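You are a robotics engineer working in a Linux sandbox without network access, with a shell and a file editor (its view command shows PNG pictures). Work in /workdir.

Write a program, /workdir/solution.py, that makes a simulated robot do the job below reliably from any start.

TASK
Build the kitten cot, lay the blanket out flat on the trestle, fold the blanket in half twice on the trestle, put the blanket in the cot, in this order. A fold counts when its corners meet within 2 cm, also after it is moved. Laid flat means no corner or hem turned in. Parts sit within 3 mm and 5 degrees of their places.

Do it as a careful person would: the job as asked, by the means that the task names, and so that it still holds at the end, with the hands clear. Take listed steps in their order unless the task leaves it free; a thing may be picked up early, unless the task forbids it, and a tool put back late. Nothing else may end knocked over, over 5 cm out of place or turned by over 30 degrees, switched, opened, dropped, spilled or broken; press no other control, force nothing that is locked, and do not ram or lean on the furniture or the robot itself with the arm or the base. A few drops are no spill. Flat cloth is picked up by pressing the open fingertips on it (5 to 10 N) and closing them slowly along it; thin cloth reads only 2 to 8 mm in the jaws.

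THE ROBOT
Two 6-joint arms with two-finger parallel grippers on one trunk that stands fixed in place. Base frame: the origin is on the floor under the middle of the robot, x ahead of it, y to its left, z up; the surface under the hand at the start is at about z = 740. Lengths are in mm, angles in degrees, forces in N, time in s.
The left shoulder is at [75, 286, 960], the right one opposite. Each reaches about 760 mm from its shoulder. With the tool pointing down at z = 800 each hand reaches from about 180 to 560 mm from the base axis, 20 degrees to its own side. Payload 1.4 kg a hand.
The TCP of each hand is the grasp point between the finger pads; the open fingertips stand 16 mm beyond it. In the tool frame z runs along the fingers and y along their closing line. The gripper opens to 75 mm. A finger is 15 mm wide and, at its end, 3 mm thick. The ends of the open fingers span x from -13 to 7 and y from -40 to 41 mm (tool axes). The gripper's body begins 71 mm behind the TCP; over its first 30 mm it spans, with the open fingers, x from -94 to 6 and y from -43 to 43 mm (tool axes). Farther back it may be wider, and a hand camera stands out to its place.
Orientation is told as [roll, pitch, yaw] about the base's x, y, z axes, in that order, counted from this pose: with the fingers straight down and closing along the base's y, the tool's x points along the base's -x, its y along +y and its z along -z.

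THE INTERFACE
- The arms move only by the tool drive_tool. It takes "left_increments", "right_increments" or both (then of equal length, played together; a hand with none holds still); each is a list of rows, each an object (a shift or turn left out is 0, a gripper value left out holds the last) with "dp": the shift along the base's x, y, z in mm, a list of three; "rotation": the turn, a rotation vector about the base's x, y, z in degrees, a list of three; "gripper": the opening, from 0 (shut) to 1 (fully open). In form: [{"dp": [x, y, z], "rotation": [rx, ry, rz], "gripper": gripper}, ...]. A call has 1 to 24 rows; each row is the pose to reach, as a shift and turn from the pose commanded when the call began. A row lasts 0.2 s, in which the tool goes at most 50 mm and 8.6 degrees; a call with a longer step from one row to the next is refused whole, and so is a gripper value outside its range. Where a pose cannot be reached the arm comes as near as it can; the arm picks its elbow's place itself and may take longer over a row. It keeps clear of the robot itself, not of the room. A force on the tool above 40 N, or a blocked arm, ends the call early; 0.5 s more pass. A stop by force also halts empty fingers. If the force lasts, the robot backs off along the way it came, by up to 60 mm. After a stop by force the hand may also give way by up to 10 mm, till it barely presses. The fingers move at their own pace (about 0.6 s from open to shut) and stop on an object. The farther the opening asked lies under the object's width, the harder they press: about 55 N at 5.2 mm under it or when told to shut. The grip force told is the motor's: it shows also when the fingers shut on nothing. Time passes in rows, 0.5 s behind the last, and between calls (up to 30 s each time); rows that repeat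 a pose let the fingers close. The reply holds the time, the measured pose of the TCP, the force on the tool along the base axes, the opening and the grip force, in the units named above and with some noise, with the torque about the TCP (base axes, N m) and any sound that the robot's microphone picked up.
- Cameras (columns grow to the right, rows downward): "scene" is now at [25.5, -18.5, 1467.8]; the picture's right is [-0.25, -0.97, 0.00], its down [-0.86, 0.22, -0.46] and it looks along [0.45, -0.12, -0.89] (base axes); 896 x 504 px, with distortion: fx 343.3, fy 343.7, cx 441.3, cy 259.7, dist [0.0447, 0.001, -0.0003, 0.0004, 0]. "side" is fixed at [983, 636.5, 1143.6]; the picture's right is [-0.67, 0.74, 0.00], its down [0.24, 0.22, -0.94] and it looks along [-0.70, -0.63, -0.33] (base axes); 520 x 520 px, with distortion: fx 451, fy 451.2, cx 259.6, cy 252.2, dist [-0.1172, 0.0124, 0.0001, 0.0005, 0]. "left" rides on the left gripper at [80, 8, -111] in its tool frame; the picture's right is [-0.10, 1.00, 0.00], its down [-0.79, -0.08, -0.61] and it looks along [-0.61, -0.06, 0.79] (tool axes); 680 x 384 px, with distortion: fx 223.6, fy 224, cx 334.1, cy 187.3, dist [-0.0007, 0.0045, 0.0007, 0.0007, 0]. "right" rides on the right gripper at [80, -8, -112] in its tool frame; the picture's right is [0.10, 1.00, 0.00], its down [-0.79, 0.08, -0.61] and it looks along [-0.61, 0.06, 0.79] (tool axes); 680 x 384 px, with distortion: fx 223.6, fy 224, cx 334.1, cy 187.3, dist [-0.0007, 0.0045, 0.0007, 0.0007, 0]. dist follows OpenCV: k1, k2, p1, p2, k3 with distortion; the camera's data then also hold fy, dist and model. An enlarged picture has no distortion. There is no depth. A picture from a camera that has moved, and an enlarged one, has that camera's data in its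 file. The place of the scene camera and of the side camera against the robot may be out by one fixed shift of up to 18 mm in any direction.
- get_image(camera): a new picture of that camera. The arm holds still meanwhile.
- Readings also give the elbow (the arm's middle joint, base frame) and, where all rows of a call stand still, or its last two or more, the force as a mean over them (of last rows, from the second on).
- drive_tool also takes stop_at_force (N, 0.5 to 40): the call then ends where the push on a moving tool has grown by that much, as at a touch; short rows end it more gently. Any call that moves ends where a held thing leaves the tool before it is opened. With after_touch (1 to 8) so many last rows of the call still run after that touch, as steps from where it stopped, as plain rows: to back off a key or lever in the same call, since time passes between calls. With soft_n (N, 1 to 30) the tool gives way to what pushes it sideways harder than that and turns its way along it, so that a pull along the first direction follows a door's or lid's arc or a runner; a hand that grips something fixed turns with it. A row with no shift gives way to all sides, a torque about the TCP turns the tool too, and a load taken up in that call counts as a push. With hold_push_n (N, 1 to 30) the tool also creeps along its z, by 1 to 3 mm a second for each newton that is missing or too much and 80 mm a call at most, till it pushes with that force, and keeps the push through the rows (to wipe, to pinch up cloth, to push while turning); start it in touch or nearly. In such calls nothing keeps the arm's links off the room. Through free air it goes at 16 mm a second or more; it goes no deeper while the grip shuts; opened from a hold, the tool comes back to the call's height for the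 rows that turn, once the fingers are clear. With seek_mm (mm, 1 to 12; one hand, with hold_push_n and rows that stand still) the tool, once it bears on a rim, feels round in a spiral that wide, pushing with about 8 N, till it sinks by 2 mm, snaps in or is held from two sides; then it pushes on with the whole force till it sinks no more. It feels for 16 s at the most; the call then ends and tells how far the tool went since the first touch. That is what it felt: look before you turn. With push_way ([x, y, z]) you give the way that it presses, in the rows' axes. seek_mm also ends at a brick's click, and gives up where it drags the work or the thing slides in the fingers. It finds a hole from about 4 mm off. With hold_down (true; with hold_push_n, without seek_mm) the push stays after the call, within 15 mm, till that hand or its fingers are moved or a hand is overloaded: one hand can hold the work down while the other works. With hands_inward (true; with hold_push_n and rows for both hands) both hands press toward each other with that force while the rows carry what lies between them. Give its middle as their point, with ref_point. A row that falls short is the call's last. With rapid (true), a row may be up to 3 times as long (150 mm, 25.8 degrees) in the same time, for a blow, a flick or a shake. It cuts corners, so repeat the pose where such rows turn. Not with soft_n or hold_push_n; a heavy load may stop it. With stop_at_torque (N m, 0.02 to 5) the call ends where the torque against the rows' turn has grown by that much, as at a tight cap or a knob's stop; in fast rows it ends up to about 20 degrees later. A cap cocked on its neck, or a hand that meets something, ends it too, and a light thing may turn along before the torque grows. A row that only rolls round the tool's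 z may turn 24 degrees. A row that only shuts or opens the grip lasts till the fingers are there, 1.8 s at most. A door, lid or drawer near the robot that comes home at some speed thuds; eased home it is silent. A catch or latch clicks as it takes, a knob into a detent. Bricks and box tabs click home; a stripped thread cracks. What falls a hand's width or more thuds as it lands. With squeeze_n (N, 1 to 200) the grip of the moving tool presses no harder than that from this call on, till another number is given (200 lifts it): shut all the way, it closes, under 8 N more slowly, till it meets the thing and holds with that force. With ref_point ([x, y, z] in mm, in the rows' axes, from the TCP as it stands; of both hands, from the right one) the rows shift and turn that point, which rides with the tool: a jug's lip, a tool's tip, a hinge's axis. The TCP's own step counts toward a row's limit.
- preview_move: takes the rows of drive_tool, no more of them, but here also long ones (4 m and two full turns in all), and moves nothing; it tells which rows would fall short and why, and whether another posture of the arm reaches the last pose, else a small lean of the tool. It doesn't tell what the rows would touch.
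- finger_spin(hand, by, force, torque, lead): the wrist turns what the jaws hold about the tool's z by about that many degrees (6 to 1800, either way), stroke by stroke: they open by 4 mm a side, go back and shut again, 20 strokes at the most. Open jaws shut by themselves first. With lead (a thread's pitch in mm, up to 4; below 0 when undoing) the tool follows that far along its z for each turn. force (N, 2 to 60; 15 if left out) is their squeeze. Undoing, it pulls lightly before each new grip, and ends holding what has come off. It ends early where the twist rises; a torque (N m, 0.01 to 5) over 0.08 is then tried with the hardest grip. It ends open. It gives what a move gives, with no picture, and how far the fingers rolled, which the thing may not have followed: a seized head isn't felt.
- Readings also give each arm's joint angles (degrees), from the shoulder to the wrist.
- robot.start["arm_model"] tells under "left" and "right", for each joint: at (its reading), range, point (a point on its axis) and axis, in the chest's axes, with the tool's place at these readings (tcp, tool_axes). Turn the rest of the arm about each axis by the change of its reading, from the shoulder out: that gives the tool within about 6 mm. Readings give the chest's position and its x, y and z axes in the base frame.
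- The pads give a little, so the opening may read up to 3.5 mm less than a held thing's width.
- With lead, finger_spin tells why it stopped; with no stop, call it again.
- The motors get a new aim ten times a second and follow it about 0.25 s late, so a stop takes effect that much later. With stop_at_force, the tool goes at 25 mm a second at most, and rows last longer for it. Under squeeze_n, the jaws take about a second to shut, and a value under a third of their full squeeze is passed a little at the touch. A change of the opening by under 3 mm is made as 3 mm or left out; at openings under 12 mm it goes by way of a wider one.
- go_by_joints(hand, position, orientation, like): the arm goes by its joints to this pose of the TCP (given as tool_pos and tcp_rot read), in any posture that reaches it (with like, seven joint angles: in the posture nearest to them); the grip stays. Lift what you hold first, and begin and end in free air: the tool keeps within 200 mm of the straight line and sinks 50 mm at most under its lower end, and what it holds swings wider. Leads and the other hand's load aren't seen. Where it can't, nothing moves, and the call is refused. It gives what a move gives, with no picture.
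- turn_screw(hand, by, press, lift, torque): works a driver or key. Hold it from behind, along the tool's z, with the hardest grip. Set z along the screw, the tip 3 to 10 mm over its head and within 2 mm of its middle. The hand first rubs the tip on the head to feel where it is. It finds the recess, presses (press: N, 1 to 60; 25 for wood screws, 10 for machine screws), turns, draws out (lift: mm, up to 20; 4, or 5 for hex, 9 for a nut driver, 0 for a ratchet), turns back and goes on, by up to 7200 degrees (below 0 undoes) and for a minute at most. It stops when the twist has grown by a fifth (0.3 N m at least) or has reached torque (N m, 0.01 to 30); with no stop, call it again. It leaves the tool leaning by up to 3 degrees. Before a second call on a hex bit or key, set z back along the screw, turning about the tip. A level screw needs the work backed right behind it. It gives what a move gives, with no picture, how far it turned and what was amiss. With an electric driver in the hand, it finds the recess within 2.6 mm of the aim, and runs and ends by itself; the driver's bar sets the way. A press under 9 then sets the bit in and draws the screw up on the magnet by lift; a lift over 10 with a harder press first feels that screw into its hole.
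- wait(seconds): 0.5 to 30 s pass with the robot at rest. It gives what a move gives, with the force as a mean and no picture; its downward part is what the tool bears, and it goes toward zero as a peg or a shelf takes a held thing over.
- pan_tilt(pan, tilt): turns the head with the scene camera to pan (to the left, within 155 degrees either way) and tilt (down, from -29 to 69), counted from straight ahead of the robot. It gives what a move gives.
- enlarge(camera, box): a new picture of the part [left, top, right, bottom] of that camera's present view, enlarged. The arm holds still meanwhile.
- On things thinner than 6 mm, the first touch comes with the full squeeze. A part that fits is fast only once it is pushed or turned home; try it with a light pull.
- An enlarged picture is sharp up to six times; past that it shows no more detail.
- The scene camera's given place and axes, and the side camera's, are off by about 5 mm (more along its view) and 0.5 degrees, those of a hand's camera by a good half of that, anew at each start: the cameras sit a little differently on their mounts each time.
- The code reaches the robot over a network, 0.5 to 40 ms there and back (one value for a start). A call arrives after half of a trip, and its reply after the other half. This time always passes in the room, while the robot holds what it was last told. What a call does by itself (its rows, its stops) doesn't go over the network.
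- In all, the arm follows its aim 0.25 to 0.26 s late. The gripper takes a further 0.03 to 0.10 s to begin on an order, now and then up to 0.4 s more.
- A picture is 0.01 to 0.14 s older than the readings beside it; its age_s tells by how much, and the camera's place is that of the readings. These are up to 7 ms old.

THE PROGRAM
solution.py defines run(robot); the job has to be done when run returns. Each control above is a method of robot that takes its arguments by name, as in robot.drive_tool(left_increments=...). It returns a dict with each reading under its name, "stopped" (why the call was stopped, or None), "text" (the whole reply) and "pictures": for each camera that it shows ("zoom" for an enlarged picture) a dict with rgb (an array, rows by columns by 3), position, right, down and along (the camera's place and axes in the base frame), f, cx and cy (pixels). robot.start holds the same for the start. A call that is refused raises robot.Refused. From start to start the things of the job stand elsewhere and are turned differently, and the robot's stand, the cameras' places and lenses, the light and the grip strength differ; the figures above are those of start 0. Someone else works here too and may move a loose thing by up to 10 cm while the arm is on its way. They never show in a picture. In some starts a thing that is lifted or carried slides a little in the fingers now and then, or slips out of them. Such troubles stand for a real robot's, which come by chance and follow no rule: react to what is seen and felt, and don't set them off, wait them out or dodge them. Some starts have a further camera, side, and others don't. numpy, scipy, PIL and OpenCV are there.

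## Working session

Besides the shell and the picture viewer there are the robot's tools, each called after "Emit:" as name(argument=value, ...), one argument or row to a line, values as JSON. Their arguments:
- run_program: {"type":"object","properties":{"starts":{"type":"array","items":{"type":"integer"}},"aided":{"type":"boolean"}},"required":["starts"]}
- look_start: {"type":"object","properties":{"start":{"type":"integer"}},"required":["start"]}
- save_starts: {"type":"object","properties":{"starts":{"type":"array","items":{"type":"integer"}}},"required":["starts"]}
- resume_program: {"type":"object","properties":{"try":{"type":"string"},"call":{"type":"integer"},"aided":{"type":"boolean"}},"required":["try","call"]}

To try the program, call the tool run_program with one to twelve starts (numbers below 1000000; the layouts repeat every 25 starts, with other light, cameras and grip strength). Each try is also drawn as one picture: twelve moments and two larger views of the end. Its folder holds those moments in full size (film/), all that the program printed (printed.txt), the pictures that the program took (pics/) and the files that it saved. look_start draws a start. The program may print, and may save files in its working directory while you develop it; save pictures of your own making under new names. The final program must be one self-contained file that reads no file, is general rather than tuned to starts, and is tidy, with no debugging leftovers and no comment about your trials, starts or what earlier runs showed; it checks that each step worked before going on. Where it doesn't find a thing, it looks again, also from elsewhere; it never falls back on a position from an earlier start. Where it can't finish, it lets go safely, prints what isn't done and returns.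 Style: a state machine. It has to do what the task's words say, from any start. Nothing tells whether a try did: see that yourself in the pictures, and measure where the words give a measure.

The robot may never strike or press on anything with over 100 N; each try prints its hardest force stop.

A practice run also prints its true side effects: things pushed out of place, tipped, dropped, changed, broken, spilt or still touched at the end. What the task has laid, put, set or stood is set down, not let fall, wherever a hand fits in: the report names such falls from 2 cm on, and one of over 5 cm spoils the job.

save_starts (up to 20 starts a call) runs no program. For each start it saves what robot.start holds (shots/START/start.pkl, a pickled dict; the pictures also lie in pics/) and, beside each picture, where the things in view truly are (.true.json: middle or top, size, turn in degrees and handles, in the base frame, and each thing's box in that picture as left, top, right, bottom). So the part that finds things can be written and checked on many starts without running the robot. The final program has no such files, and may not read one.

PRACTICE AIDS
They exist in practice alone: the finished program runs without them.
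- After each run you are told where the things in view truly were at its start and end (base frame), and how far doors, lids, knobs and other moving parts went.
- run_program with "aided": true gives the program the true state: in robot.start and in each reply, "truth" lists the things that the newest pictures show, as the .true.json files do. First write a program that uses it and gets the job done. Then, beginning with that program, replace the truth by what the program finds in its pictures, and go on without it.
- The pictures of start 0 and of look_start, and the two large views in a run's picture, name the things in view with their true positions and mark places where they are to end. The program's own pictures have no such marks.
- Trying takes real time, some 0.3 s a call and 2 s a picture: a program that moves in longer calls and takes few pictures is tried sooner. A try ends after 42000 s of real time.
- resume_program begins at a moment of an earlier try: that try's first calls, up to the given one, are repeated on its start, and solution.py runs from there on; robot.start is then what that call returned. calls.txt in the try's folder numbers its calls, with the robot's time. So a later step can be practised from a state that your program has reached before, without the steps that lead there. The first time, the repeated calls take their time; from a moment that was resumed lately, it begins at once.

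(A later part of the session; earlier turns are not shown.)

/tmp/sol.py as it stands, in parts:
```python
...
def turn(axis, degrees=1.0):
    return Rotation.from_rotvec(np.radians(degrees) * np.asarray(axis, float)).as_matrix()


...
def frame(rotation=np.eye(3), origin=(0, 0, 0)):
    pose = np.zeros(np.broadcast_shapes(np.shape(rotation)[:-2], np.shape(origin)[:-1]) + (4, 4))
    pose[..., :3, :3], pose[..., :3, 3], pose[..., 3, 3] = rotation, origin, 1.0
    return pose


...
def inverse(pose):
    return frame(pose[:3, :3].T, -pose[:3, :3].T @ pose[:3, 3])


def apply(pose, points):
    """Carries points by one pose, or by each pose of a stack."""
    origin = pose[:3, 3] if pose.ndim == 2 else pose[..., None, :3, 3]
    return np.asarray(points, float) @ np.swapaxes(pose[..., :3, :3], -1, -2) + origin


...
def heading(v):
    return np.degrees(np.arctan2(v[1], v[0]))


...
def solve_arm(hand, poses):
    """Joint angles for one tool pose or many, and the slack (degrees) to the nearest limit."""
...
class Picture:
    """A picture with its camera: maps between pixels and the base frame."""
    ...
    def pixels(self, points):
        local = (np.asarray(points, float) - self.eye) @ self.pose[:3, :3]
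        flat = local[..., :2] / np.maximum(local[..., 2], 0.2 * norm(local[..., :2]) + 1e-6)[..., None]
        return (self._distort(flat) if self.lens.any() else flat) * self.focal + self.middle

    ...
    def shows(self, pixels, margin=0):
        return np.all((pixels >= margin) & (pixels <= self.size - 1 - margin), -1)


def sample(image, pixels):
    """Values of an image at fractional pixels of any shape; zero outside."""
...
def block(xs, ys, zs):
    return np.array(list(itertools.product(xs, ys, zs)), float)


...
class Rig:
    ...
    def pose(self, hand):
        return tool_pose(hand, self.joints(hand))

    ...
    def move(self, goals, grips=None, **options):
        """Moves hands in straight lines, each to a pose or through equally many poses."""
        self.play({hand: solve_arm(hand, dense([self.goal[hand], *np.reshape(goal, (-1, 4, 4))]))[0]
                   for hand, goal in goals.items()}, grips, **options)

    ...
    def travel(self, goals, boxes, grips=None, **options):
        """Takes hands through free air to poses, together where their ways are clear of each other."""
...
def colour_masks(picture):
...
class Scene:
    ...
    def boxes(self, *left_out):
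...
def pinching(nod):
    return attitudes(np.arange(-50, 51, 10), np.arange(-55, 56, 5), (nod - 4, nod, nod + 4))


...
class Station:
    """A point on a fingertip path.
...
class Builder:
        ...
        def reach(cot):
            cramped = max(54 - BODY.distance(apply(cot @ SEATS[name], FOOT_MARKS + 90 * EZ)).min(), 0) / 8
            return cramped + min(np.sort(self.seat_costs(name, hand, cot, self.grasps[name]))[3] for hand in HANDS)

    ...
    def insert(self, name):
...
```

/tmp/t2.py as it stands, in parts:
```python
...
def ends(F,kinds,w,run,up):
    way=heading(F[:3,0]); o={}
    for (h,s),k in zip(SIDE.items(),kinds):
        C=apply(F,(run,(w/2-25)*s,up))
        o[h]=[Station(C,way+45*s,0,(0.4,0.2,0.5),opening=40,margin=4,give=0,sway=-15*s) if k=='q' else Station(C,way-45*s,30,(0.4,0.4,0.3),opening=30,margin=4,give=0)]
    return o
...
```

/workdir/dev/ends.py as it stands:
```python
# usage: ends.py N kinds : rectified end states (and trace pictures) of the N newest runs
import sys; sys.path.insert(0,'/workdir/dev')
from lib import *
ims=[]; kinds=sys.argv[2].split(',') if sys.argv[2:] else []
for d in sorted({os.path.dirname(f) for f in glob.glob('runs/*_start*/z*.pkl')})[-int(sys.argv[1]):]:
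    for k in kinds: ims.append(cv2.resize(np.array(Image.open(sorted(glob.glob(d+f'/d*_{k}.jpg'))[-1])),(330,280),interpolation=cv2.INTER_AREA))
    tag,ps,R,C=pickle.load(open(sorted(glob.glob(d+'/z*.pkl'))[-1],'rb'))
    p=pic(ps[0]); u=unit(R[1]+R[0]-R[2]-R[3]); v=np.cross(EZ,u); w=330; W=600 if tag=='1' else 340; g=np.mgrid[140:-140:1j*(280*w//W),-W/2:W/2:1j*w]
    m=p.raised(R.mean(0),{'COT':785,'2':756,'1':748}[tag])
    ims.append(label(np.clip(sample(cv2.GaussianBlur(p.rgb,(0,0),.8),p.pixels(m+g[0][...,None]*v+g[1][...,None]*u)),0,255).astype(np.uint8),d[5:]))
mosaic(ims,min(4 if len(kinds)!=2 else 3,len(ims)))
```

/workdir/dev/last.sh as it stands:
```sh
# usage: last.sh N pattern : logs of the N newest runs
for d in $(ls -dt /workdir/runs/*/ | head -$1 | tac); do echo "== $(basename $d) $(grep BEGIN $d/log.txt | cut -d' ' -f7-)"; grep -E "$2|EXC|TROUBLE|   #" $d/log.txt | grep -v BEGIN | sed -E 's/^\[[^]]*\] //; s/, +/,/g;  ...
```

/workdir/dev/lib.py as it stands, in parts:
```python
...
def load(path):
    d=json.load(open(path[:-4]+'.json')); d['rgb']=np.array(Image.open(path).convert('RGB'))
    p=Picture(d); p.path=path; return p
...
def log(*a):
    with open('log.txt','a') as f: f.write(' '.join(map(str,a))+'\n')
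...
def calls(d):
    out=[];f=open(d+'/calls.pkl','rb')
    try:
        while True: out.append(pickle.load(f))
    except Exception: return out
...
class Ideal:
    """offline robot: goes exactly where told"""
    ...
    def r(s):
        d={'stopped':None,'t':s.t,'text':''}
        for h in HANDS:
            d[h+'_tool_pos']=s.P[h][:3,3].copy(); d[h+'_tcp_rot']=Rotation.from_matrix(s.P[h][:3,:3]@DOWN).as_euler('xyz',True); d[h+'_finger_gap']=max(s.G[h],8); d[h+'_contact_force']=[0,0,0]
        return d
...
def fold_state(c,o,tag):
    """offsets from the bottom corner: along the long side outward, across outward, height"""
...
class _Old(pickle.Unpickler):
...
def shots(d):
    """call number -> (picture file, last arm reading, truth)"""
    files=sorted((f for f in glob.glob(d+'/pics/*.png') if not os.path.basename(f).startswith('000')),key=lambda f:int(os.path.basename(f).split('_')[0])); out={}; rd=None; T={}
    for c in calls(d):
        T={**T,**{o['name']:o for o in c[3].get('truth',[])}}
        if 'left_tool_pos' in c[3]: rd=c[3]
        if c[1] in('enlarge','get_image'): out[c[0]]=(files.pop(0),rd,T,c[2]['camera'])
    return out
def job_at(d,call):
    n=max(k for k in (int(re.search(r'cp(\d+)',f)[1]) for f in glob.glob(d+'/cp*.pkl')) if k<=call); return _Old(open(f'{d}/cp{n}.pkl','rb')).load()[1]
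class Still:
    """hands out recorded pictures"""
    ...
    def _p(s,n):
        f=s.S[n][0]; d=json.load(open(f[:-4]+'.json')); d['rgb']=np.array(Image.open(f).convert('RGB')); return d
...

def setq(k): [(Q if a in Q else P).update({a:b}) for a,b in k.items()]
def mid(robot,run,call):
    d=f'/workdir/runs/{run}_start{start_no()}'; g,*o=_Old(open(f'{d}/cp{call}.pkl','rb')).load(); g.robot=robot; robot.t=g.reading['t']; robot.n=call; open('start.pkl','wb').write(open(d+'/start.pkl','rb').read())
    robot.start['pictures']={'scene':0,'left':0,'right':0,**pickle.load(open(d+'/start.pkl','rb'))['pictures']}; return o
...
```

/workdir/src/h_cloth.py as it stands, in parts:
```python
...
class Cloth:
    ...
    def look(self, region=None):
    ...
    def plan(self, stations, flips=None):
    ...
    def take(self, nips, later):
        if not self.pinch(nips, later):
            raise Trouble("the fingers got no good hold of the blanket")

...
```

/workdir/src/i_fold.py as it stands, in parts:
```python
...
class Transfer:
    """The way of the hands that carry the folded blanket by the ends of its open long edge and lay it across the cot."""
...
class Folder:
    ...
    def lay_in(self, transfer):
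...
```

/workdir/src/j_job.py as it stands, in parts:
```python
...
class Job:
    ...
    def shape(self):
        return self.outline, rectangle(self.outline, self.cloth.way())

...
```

View /tmp/m.png

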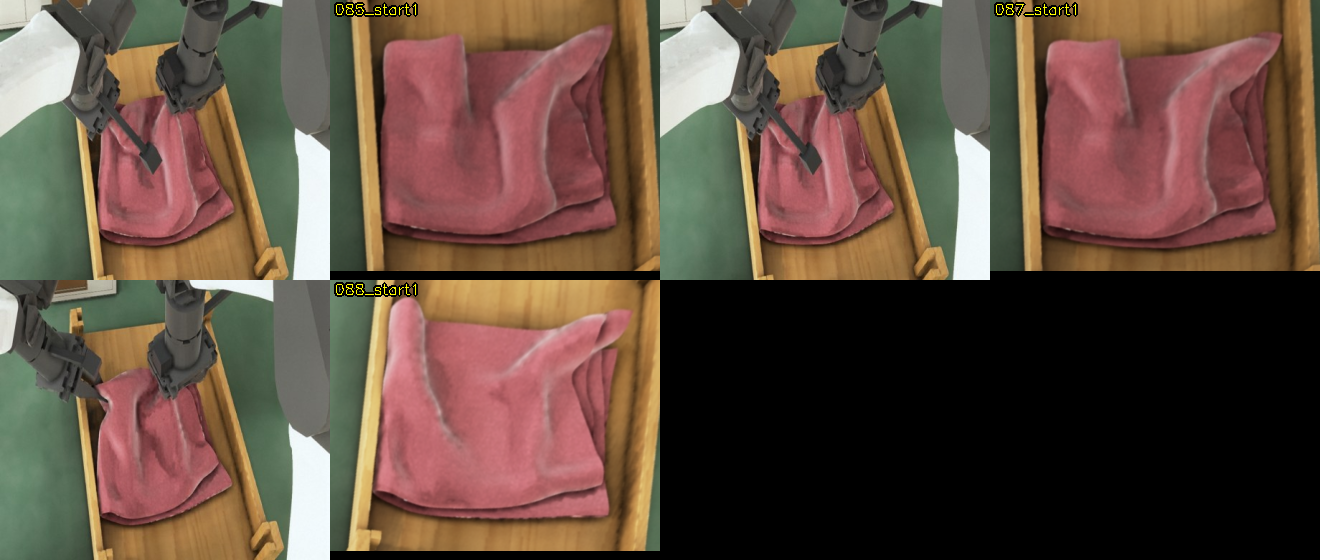

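```bash
cd /workdir; rm -f /tmp/m.png; cat >> dev/lib.py <<'E'
def stroke(f,tr,hand,pts,closing=0,opening=60,pace=.3,sway=0,nod=0):
    """pts: (run from the held edge, outward from the middle, up from the floor)"""
    c,rig=f.cloth,f.rig; bed=tr.bed(f.scene.cot); side=tr.sides[hand]; way=heading(bed[:3,0]); o=np.ravel(opening)
    pts=[(*pts[0][:2],90)]+list(pts)+[(*pts[-1][:2],90)]
    path=c.plan({hand:[Station(apply(bed,(a,side*b,u)),way+closing*side,nod*side,(1,.5,2),pinching(nod*side),max(o),1,give=0,sway=sway*side) for a,b,u in pts]})[0][hand]
    rig.travel({hand:path[0]},f.scene.boxes('blanket'),{hand:o[0]}); rig.move({hand:path[1]},bias=rig.sag([hand]),pace=.5); log('at',apply(inverse(bed),tip(rig.pose(hand))))
    rig.move({hand:path[2:-1]},{hand:o},pace=pace,rows=5); log('to',apply(inverse(bed),tip(rig.pose(hand)))); rig.move({hand:path[-1]},pace=.5)
def try_pat(robot,run,call,strokes,**k):
    f,tr=mid(robot,run,call); setq(k); f.lay_in(tr); c=f.cloth
    for s in strokes: stroke(f,tr,*s); fold_state(c,c.look(apply(f.scene.cot,COT_RIM)),'COT')
E
python3 - <<'E'
s=open('/workdir/dev/ends.py').read()
a,b=s.split("    tag,ps,R,C=pickle.load(open(sorted(glob.glob(d+'/z*.pkl'))[-1],'rb'))\n"); b,c=b.split('mosaic')
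open('/workdir/dev/ends.py','w').write(a+"    for f in sorted(glob.glob(d+'/z*.pkl')):\n        tag,ps,R,C=pickle.load(open(f,'rb'))\n"+''.join('    '+l+'\n' for l in b.split('\n')[:-1])+'mosaic'+c)
E
cat > dev/queue.txt <<'E'
try_pat(robot,'083',154,[('right',[(65,0,23),(65,115,23)]),('left',[(55,0,23),(55,105,23)])],low=24)
E
cat > dev/dry.py <<'E'
# dry run of the queue with the ideal robot: dry.py start
import sys; sys.path.insert(0,'/workdir/dev')
import lib
from lib import *
def mid_(robot,run,call):
    g,*o=lib._Old(open(f'/workdir/runs/{run}_start{sys.argv[1]}/cp{call}.pkl','rb')).load(); r=Ideal(); r.P=dict(g.sent); g.robot=r; o[0].cloth.look=lambda *a:None; return o
lib.mid=mid_; lib.fold_state=lambda *a:0; lib.log=print
for l in open('/workdir/dev/queue.txt').read().strip().split('\n'): exec(l,{**lib.__dict__,'robot':None})
E
python3 dev/dry.py 1
```

```text
laid
at [65.  0. 23.]
to [ 65. 115.  23.]
at [55.  0. 23.]
to [  55. -105.   23.]
```

Emit:
resume_program(
  try="083_start1",
  call=154,
  aided=true,
)

```text
start 1: the program ran to its end; ended at 362 s after 22 calls; force stops 0; side effects: none; picture: runs/089_start1/film.png
truly, at the start (base frame, mm): headboard middle [470.0, 336.0, 820.0], turned 25.0 degrees; footboard middle [492.0, 290.0, 781.0], turned 25.0 degrees; blanket middle [458.0, -65.0, 763.0], its own corners [[430.0, 16.0, 743.0], [577.0, 16.0, 752.0], [407.0, -172.0, 749.0], [282.0, -104.0, 743.0]], 25% lying open; trestle top [580.0, -50.0, 740.0], turned -90.0 degrees; cot top [435.0, -470.0, 768.0], turned -90.0 degrees; board rack middle [481.0, 313.0, 753.0], turned 25.0 degrees; kitten cot middle [435.0, -470.0, 782.0], turned -90.0 degrees
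truly, at the end (base frame, mm): headboard middle [470.0, 444.0, 820.0], turned 24.0 degrees; footboard middle [491.0, 398.0, 781.0], turned 24.0 degrees; blanket middle [406.0, -276.0, 784.0], its own corners [[504.0, -377.0, 774.0], [500.0, -377.0, 787.0], [485.0, -378.0, 771.0], [490.0, -373.0, 773.0]], 23% lying open; trestle top [580.0, -50.0, 740.0], turned -90.0 degrees; cot top [417.0, -246.0, 768.0], turned -90.0 degrees; cot leaflet middle [789.0, -7.0, 873.0], turned -89.0 degrees; kitten cot middle [417.0, -246.0, 782.0], turned -90.0 degrees
```

```bash
cd /workdir; bash dev/last.sh 1 "FOLD|^at|^to"; python3 dev/ends.py 1
```

```text
== 089_start1 2027 try_pat(robot,'083',154,[('right',[(65,0,23),(65,115,23)]),('left',[(55,0,23),(55,105,23)])],low=24)
at [65.4 -1.3 25.7]
to [65.1 98.8 23.6]
FOLDCOT [268 243 204 210] [-5,5,34] [-2,19,36] [-1,12,51] max 19
at [54.2  5.  30.4]
to [59.  -102.8   16.6]
FOLDCOT [256 262 197 233] [-5,5,33] [0,19,34] [0,15,47] max 19
```

View /tmp/m.png

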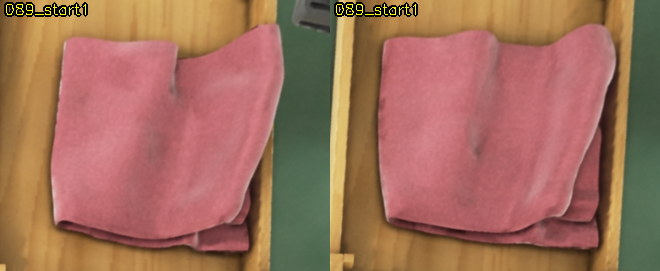

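```bash
cd /workdir; rm -f /tmp/m.png; cat > dev/queue.txt <<'E'
try_pat(robot,'083',154,[('right',[(55,65,22),(10,80,22),(-32,105,22)],45,45)],low=24)
try_pat(robot,'083',154,[('right',[(75,35,23),(-5,60,23),(-25,105,23)],0,30)],low=24)
E
python3 dev/dry.py 1
```

```text
laid
at [55. 65. 22.]
to [-32. 105.  22.]
laid
at [75. 35. 23.]
to [-25. 105.  23.]
```

Emit:
resume_program(
  try="083_start1",
  call=154,
  aided=true,
)

```text
start 1: the program ran to its end; ended at 335 s after 12 calls; force stops 0; side effects: none; picture: runs/090_start1/film.png
truly, at the start (base frame, mm): headboard middle [470.0, 336.0, 820.0], turned 25.0 degrees; footboard middle [492.0, 290.0, 781.0], turned 25.0 degrees; blanket middle [458.0, -65.0, 763.0], its own corners [[430.0, 16.0, 743.0], [577.0, 16.0, 752.0], [407.0, -172.0, 749.0], [282.0, -104.0, 743.0]], 25% lying open; trestle top [580.0, -50.0, 740.0], turned -90.0 degrees; cot top [435.0, -470.0, 768.0], turned -90.0 degrees; board rack middle [481.0, 313.0, 753.0], turned 25.0 degrees; kitten cot middle [435.0, -470.0, 782.0], turned -90.0 degrees
truly, at the end (base frame, mm): headboard middle [470.0, 444.0, 820.0], turned 24.0 degrees; footboard middle [491.0, 398.0, 781.0], turned 24.0 degrees; blanket middle [408.0, -237.0, 785.0], its own corners [[517.0, -348.0, 803.0], [516.0, -334.0, 807.0], [497.0, -337.0, 771.0], [500.0, -349.0, 774.0]], 23% lying open; trestle top [580.0, -50.0, 740.0], turned -90.0 degrees; cot top [417.0, -246.0, 768.0], turned -90.0 degrees; kitten cot middle [417.0, -246.0, 782.0], turned -90.0 degrees; cot leaflet middle [789.0, -7.0, 873.0], turned -89.0 degrees
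```

Emit:
resume_program(
  try="083_start1",
  call=154,
  aided=true,
)

```text
start 1: the program ran to its end; ended at 332 s after 12 calls; force stops 0; side effects: none; picture: runs/091_start1/film.png
truly, at the start (base frame, mm): headboard middle [470.0, 336.0, 820.0], turned 25.0 degrees; footboard middle [492.0, 290.0, 781.0], turned 25.0 degrees; blanket middle [458.0, -65.0, 763.0], its own corners [[430.0, 16.0, 743.0], [577.0, 16.0, 752.0], [407.0, -172.0, 749.0], [282.0, -104.0, 743.0]], 25% lying open; trestle top [580.0, -50.0, 740.0], turned -90.0 degrees; cot top [435.0, -470.0, 768.0], turned -90.0 degrees; board rack middle [481.0, 313.0, 753.0], turned 25.0 degrees; kitten cot middle [435.0, -470.0, 782.0], turned -90.0 degrees
truly, at the end (base frame, mm): headboard middle [470.0, 444.0, 820.0], turned 24.0 degrees; footboard middle [491.0, 398.0, 781.0], turned 24.0 degrees; blanket middle [409.0, -236.0, 783.0], its own corners [[513.0, -353.0, 783.0], [511.0, -334.0, 786.0], [491.0, -358.0, 772.0], [499.0, -357.0, 776.0]], 24% lying open; trestle top [580.0, -50.0, 740.0], turned -90.0 degrees; cot top [417.0, -246.0, 768.0], turned -90.0 degrees; kitten cot middle [417.0, -246.0, 782.0], turned -90.0 degrees; cot leaflet middle [789.0, -7.0, 873.0], turned -89.0 degrees
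```

```bash
cd /workdir; bash dev/last.sh 2 "FOLD|^at|^to"; python3 dev/ends.py 2 zoom
```

```text
== 090_start1 2027 try_pat(robot,'083',154,[('right',[(55,65,22),(10,80,22),(-32,105,22)],45,45)],low=24)
at [54.8 64.6 23.3]
to [-32.8 104.8  22.6]
FOLDCOT [219 239 225 250] [12,3,34] [11,20,63] [-3,19,67] max 22
== 091_start1 2027 try_pat(robot,'083',154,[('right',[(75,35,23),(-5,60,23),(-25,105,23)],0,30)],low=24)
at [73.1 34.9 27.5]
to [-25.5 101.8  27.6]
FOLDCOT [218 238 222 247] [-1,8,36] [-6,22,43] [-25,19,46] max 31
```

View /tmp/m.png

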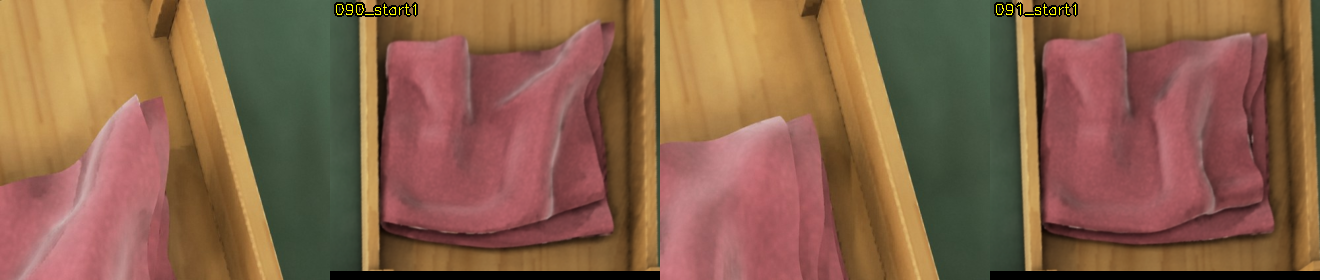

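```bash
cd /workdir; rm -f /tmp/m.png; sed -i 's/rig.move({hand:path\[1\]},bias=rig.sag(\[hand\]),pace=.5)/rig.move({hand:path[1]},bias={hand:rig.sag([hand])[hand]+rig.lean(hand,-Q.get("push",4)*EZ)},pace=.5)/' dev/lib.py; cat > dev/queue.txt <<'E'
try_pat(robot,'083',154,[('right',[(55,65,10),(10,80,10),(-32,105,10)],45,45)],low=24)
try_pat(robot,'083',154,[('right',[(55,10,14),(50,90,14),(-30,100,14)],0,40)],low=24)
E
python3 dev/dry.py 1 >/dev/null
```

```text
(no output)
```

Emit:
resume_program(
  try="083_start1",
  call=154,
  aided=true,
)

```text
start 1: the program ran to its end; ended at 341 s after 12 calls; force stops 0; side effects: none; picture: runs/092_start1/film.png
truly, at the start (base frame, mm): headboard middle [470.0, 336.0, 820.0], turned 25.0 degrees; footboard middle [492.0, 290.0, 781.0], turned 25.0 degrees; blanket middle [458.0, -65.0, 763.0], its own corners [[430.0, 16.0, 743.0], [577.0, 16.0, 752.0], [407.0, -172.0, 749.0], [282.0, -104.0, 743.0]], 25% lying open; trestle top [580.0, -50.0, 740.0], turned -90.0 degrees; cot top [435.0, -470.0, 768.0], turned -90.0 degrees; board rack middle [481.0, 313.0, 753.0], turned 25.0 degrees; kitten cot middle [435.0, -470.0, 782.0], turned -90.0 degrees
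truly, at the end (base frame, mm): headboard middle [470.0, 444.0, 820.0], turned 24.0 degrees; footboard middle [491.0, 398.0, 781.0], turned 24.0 degrees; blanket middle [470.0, -264.0, 784.0], its own corners [[571.0, -385.0, 807.0], [572.0, -364.0, 804.0], [571.0, -365.0, 773.0], [563.0, -378.0, 802.0]], 24% lying open; trestle top [580.0, -50.0, 740.0], turned -90.0 degrees; cot top [417.0, -246.0, 768.0], turned -90.0 degrees; kitten cot middle [417.0, -246.0, 782.0], turned -90.0 degrees; cot leaflet middle [789.0, -7.0, 873.0], turned -89.0 degrees
```

Emit:
resume_program(
  try="083_start1",
  call=154,
  aided=true,
)

```text
start 1: the program ran to its end; ended at 332 s after 12 calls; force stops 0; side effects: none; picture: runs/093_start1/film.png
truly, at the start (base frame, mm): headboard middle [470.0, 336.0, 820.0], turned 25.0 degrees; footboard middle [492.0, 290.0, 781.0], turned 25.0 degrees; blanket middle [458.0, -65.0, 763.0], its own corners [[430.0, 16.0, 743.0], [577.0, 16.0, 752.0], [407.0, -172.0, 749.0], [282.0, -104.0, 743.0]], 25% lying open; trestle top [580.0, -50.0, 740.0], turned -90.0 degrees; cot top [435.0, -470.0, 768.0], turned -90.0 degrees; board rack middle [481.0, 313.0, 753.0], turned 25.0 degrees; kitten cot middle [435.0, -470.0, 782.0], turned -90.0 degrees
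truly, at the end (base frame, mm): headboard middle [470.0, 444.0, 820.0], turned 24.0 degrees; footboard middle [491.0, 398.0, 781.0], turned 24.0 degrees; blanket middle [461.0, -306.0, 788.0], its own corners [[534.0, -426.0, 794.0], [537.0, -411.0, 822.0], [521.0, -372.0, 771.0], [530.0, -377.0, 783.0]], 21% lying open; trestle top [580.0, -50.0, 740.0], turned -90.0 degrees; cot top [417.0, -246.0, 768.0], turned -90.0 degrees; kitten cot middle [417.0, -246.0, 782.0], turned -90.0 degrees; cot leaflet middle [789.0, -7.0, 873.0], turned -89.0 degrees
```

```bash
cd /workdir; bash dev/last.sh 2 "FOLD|^at|^to"; python3 dev/ends.py 2 zoom
```

```text
== 092_start1 2027 try_pat(robot,'083',154,[('right',[(55,65,10),(10,80,10),(-32,105,10)],45,45)],low=24)
at [58.1 66.6 11.2]
to [-15.5  98.3  10. ]
FOLDCOT [214 266 221 244] [12,-10,62] [20,-3,67] [-1,1,64] max 21
== 093_start1 2027 try_pat(robot,'083',154,[('right',[(55,10,14),(50,90,14),(-30,100,14)],0,40)],low=24)
at [57.7  7.3 13. ]
to [-7.  93.9 11.6]
FOLDCOT [274 219 225 200] [4,9,43] [53,18,54] [37,19,82] max 55
```

View /tmp/m.png

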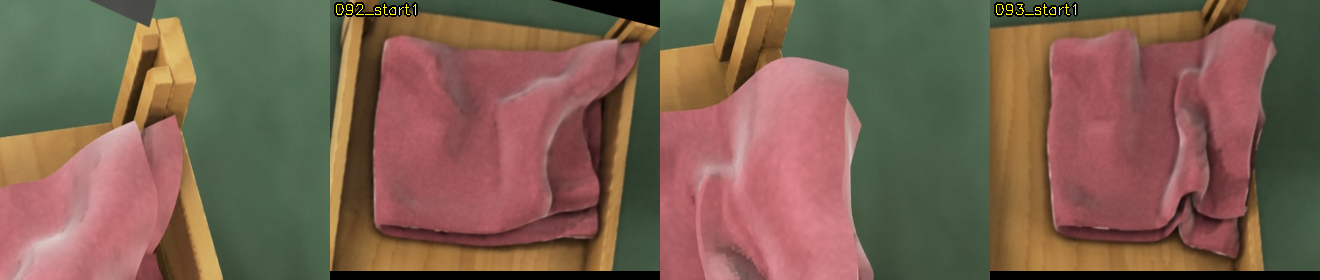

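```bash
cd /workdir; ls runs | tail -2; rm -f /tmp/m.png; cat > dev/queue.txt <<'E'
try_pat(robot,'083',154,[('right',[(42,80,10),(-10,85,10),(-45,112,10)],45,18)],low=24,push=3)
try_pat(robot,'083',154,[('right',[(75,35,27),(15,55,27),(42,78,40),(42,78,10),(-10,85,10),(-45,112,10)],20,26)],low=24,push=3)
E
sed -i 's/(Q if a in Q else P).update({a:b}) for a,b in k.items()\]$/(P if a in P else Q).update({a:b}) for a,b in k.items()]/' dev/lib.py; python3 dev/dry.py 1 | tail -2
```

```text
092_start1
093_start1
at [81.7 33.9 20.1]
to [-38.8 110.    0.8]
```

Emit:
resume_program(
  try="083_start1",
  call=154,
  aided=true,
)

```text
start 1: the program ran to its end; ended at 335 s after 12 calls; force stops 0; side effects: none; picture: runs/094_start1/film.png
truly, at the start (base frame, mm): headboard middle [470.0, 336.0, 820.0], turned 25.0 degrees; footboard middle [492.0, 290.0, 781.0], turned 25.0 degrees; blanket middle [458.0, -65.0, 763.0], its own corners [[430.0, 16.0, 743.0], [577.0, 16.0, 752.0], [407.0, -172.0, 749.0], [282.0, -104.0, 743.0]], 25% lying open; trestle top [580.0, -50.0, 740.0], turned -90.0 degrees; cot top [435.0, -470.0, 768.0], turned -90.0 degrees; board rack middle [481.0, 313.0, 753.0], turned 25.0 degrees; kitten cot middle [435.0, -470.0, 782.0], turned -90.0 degrees
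truly, at the end (base frame, mm): headboard middle [470.0, 444.0, 820.0], turned 24.0 degrees; footboard middle [491.0, 398.0, 781.0], turned 24.0 degrees; blanket middle [468.0, -262.0, 783.0], its own corners [[568.0, -374.0, 780.0], [576.0, -357.0, 795.0], [560.0, -377.0, 771.0], [571.0, -375.0, 773.0]], 24% lying open; trestle top [580.0, -50.0, 740.0], turned -90.0 degrees; cot top [416.0, -246.0, 768.0], turned -90.0 degrees; kitten cot middle [416.0, -246.0, 782.0], turned -90.0 degrees; cot leaflet middle [789.0, -7.0, 873.0], turned -89.0 degrees
```

Emit:
resume_program(
  try="083_start1",
  call=154,
  aided=true,
)

```text
start 1: the program ran to its end; ended at 333 s after 12 calls; force stops 0; side effects: none; picture: runs/095_start1/film.png
truly, at the start (base frame, mm): headboard middle [470.0, 336.0, 820.0], turned 25.0 degrees; footboard middle [492.0, 290.0, 781.0], turned 25.0 degrees; blanket middle [458.0, -65.0, 763.0], its own corners [[430.0, 16.0, 743.0], [577.0, 16.0, 752.0], [407.0, -172.0, 749.0], [282.0, -104.0, 743.0]], 25% lying open; trestle top [580.0, -50.0, 740.0], turned -90.0 degrees; cot top [435.0, -470.0, 768.0], turned -90.0 degrees; board rack middle [481.0, 313.0, 753.0], turned 25.0 degrees; kitten cot middle [435.0, -470.0, 782.0], turned -90.0 degrees
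truly, at the end (base frame, mm): headboard middle [470.0, 444.0, 820.0], turned 24.0 degrees; footboard middle [491.0, 398.0, 781.0], turned 24.0 degrees; blanket middle [478.0, -264.0, 782.0], its own corners [[571.0, -368.0, 781.0], [594.0, -358.0, 796.0], [564.0, -377.0, 772.0], [570.0, -377.0, 777.0]], 24% lying open; trestle top [580.0, -50.0, 740.0], turned -90.0 degrees; cot top [417.0, -246.0, 768.0], turned -90.0 degrees; kitten cot middle [417.0, -246.0, 782.0], turned -90.0 degrees; cot leaflet middle [789.0, -7.0, 873.0], turned -89.0 degrees
```

```bash
cd /workdir; bash dev/last.sh 2 "FOLD|^at|^to"; python3 dev/ends.py 2 zoom
```

```text
== 094_start1 2027 try_pat(robot,'083',154,[('right',[(42,80,10),(-10,85,10),(-45,112,10)],45,18)],low=24,push=3)
at [45.4 81.4 12.6]
to [-33.5 106.9  12.3]
FOLDCOT [217 262 222 235] [-1,11,33] [-2,8,40] [-18,18,55] max 25
== 095_start1 2027 try_pat(robot,'083',154,[('right',[(75,35,27),(15,55,27),(42,78,40),(42,78,10),(-10,85,10),(-45,112,10)],20,26)],low=24,push=3)
at [78.  33.4 25.3]
to [-35.3 102.8  11.3]
FOLDCOT [240 269 223 234] [1,6,37] [-8,8,41] [-15,32,56] max 35
```

View /tmp/m.png

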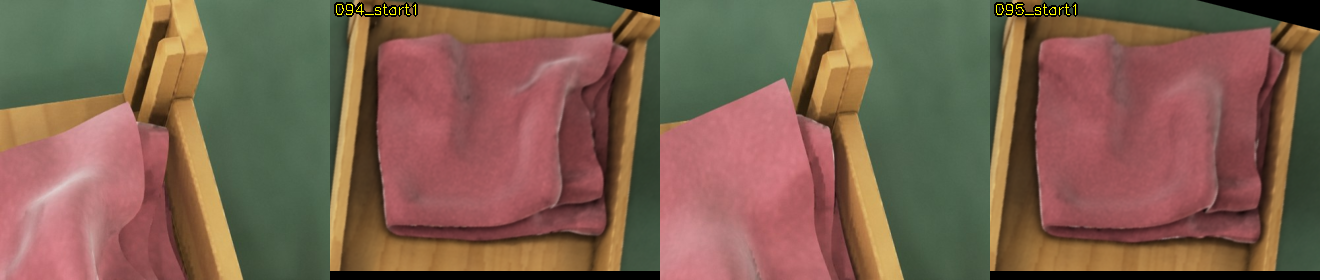

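```bash
cd /workdir; rm -f /tmp/m.png; cat > dev/queue.txt <<'E'
try_pat(robot,'083',154,[('right',[(42,78,10),(42,124,10)],45,18)],low=24,push=3)
try_pat(robot,'083',154,[('right',[(55,45,30),(58,75,10),(58,122,10)],0,46)],low=24,push=3)
E
python3 dev/dry.py 1 | tail -1
```

```text
to [ 63.4 119.4   2.7]
```

Emit:
resume_program(
  try="083_start1",
  call=154,
  aided=true,
)

```text
start 1: the program ran to its end; ended at 334 s after 12 calls; force stops 0; side effects: none; picture: runs/096_start1/film.png
truly, at the start (base frame, mm): headboard middle [470.0, 336.0, 820.0], turned 25.0 degrees; footboard middle [492.0, 290.0, 781.0], turned 25.0 degrees; blanket middle [458.0, -65.0, 763.0], its own corners [[430.0, 16.0, 743.0], [577.0, 16.0, 752.0], [407.0, -172.0, 749.0], [282.0, -104.0, 743.0]], 25% lying open; trestle top [580.0, -50.0, 740.0], turned -90.0 degrees; cot top [435.0, -470.0, 768.0], turned -90.0 degrees; board rack middle [481.0, 313.0, 753.0], turned 25.0 degrees; kitten cot middle [435.0, -470.0, 782.0], turned -90.0 degrees
truly, at the end (base frame, mm): headboard middle [470.0, 444.0, 820.0], turned 24.0 degrees; footboard middle [491.0, 398.0, 781.0], turned 24.0 degrees; blanket middle [412.0, -253.0, 783.0], its own corners [[497.0, -377.0, 798.0], [494.0, -369.0, 795.0], [495.0, -365.0, 771.0], [499.0, -378.0, 774.0]], 24% lying open; trestle top [580.0, -50.0, 740.0], turned -90.0 degrees; cot top [417.0, -246.0, 768.0], turned -90.0 degrees; kitten cot middle [417.0, -246.0, 782.0], turned -90.0 degrees
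```

Emit:
resume_program(
  try="083_start1",
  call=154,
  aided=true,
)

```text
start 1: the program ran to its end; ended at 341 s after 12 calls; force stops 0; side effects: none; picture: runs/097_start1/film.png
truly, at the start (base frame, mm): headboard middle [470.0, 336.0, 820.0], turned 25.0 degrees; footboard middle [492.0, 290.0, 781.0], turned 25.0 degrees; blanket middle [458.0, -65.0, 763.0], its own corners [[430.0, 16.0, 743.0], [577.0, 16.0, 752.0], [407.0, -172.0, 749.0], [282.0, -104.0, 743.0]], 25% lying open; trestle top [580.0, -50.0, 740.0], turned -90.0 degrees; cot top [435.0, -470.0, 768.0], turned -90.0 degrees; board rack middle [481.0, 313.0, 753.0], turned 25.0 degrees; kitten cot middle [435.0, -470.0, 782.0], turned -90.0 degrees
truly, at the end (base frame, mm): headboard middle [470.0, 444.0, 820.0], turned 24.0 degrees; footboard middle [491.0, 398.0, 781.0], turned 24.0 degrees; blanket middle [413.0, -274.0, 784.0], its own corners [[497.0, -403.0, 817.0], [487.0, -386.0, 826.0], [492.0, -373.0, 775.0], [497.0, -378.0, 778.0]], 23% lying open; trestle top [580.0, -50.0, 740.0], turned -90.0 degrees; cot top [417.0, -246.0, 768.0], turned -90.0 degrees; kitten cot middle [417.0, -246.0, 782.0], turned -90.0 degrees
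```

```bash
cd /workdir; bash dev/last.sh 2 "FOLD|^at|^to"; python3 dev/ends.py 2 zoom
```

```text
== 096_start1 2027 try_pat(robot,'083',154,[('right',[(42,78,10),(42,124,10)],45,18)],low=24,push=3)
at [45.5 78.  13.2]
to [41.6 106.9  13.6]
FOLDCOT [209 245 223 255] [13,5,34] [12,3,58] [4,-1,55] max 13
== 097_start1 2027 try_pat(robot,'083',154,[('right',[(55,45,30),(58,75,10),(58,122,10)],0,46)],low=24,push=3)
at [57.  41.4 26.2]
to [55.1 105.4  11.6]
FOLDCOT [209 260 223 249] [5,5,38] [29,8,77] [13,-4,86] max 30
```

View /tmp/m.png

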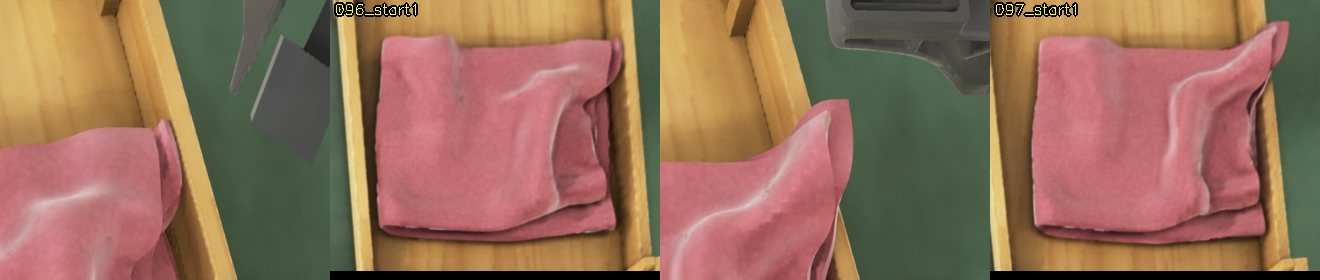

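```bash
cd /workdir; cat > /tmp/t.py <<'E'
import sys; sys.path.insert(0,'/workdir/dev')
from lib import *
def told(r,h): return frame(Rotation.from_euler("xyz", r[h + "_tcp_rot"], True).as_matrix() @ DOWN, r[h + "_tool_pos"])
OK=[]
for d in sorted(glob.glob('runs/083_start*')+glob.glob('runs/07[4-9]_start*')):
    try: st=pickle.load(open(d+'/start.pkl','rb')); C=calls(d)
    except Exception: continue
    if not C or C[0][0]!=1: continue
    S={h:told(st,h) for h in HANDS}
    for n,name,k,r,_ in C:
        if name=='go_by_joints': S[k['hand']]=told({k['hand']+'_tcp_rot':k['orientation'],k['hand']+'_tool_pos':k['position']},k['hand'])
        if name!='drive_tool': continue
        m=re.search(r"(\w+) hand out of reach.*row (\d+): the arm can't take.*",r['text'])
        for h in HANDS:
            if h+'_increments' in k:
                ps=[frame(turn(x.get('rotation',[0,0,0]))@S[h][:3,:3],S[h][:3,3]+x['dp']) for x in k[h+'_increments']]
                if m and m[1]==h: print(d[5:],n,h,m[2],m[0][-30:],'before',solve_arm(h,S[h])[0],'row',solve_arm(h,ps[int(m[2])-1])[0],'meas',r[h+'_joint angles'])
                else: OK.append(solve_arm(h,ps[-1])[0])
                S[h]=ps[-1]
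OK=np.array(OK); print(len(OK),(abs(OK[:,4])>78).sum(),(abs(OK[:,4])>84).sum(),(OK[:,2]>135).sum(),OK[:,2].max())
E
python3 /tmp/t.py
```

```text
075_start5 118 left 5 rt by 13.0 mm and 1.0 degrees) before [-31.8  13.  132.4  21.9  11.8 -86.5] row [-19.7   2.8 110.4  45.7   6.7 -84.8] meas [-1.0, 37.3, 0.0, 22.3, 70.0, 68.7, -93.1]
076_start0 248 left 1 ort by 0.0 mm and 6.0 degrees) before [-23.1  19.7 135.4  30.4  -8.9 -98. ] row [-23.1  19.7 135.4  30.4  -8.9 -98. ] meas [23.0, 17.7, 0.0, 133.4, 27.4, 79.0, -97.7]
076_start0 282 left 1 ort by 0.0 mm and 5.0 degrees) before [-22.1  18.6 137.1  30.   -9.2 -99. ] row [-22.1  18.6 137.1  30.   -9.2 -99. ] meas [21.8, 17.4, 0.0, 135.7, 27.1, 77.9, -98.9]
083_start13 47 right 1 ort by 0.0 mm and 4.0 degrees) before [ 24.   28.2 131.7  35.5 -40.2 -83.9] row [ 24.   28.2 131.7  35.5 -40.2 -83.9] meas [24.2, 26.2, 0.0, 130.9, 35.5, 128.8, 84.5]
083_start5 331 left 1 ort by 0.0 mm and 4.0 degrees) before [-26.5  20.8 137.8  29.4   4.5 -93. ] row [-26.5  20.8 137.8  29.4   4.5 -93. ] meas [26.2, 19.3, 0.0, 136.6, 28.2, 95.3, -91.7]
9452 64 54 615 156.1289386366874
```

```bash
cd /workdir; cat > /tmp/t.py <<'E'
import sys; sys.path.insert(0,'/workdir/dev')
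from lib import *
for s in (1,2,9,10,15,16):
    d=f'runs/083_start{s}'; n=int(re.search(r'\[(\d+) t=\S+ r=\d+\] taken',open(d+'/log.txt').read())[1]); S=shots(d); k=max(i for i in S if i<=n and S[i][3]=='right'); j=job_at(d,n); g=j.rig; g.reading=S[k][1]
    p=Picture(Still(S)._p(k),1.,g.pose('right')@inverse(g.told('right'))); tr=Transfer(*j.shape()); M=colour_masks(p)['cloth'].astype(np.float32); out=[]
    for run in (10,30,50,60,70,80):
        u=p.pixels(apply(tr.start,block([run],tr.holds['right'][1]+np.arange(-90,31,10),[4]))); out.append(''.join('?' if not ok else '#' if m>.5 else '.' for ok,m in zip(p.shows(u),sample(M,u))))
    print(s,*out)
E
python3 /tmp/t.py
```

```text
1 ............. ............. ............. ............. ............. .............
2 ............. ............. ............. ............. ............. .............
9 ............? ............. ............. ............. ............. .............
10 ............? ............. ............. ............. ............. .............
15 ............? ............. ............. ............. ............. .............
16 ...###......? #######...... ########..... ########..... #########.... #########....
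```

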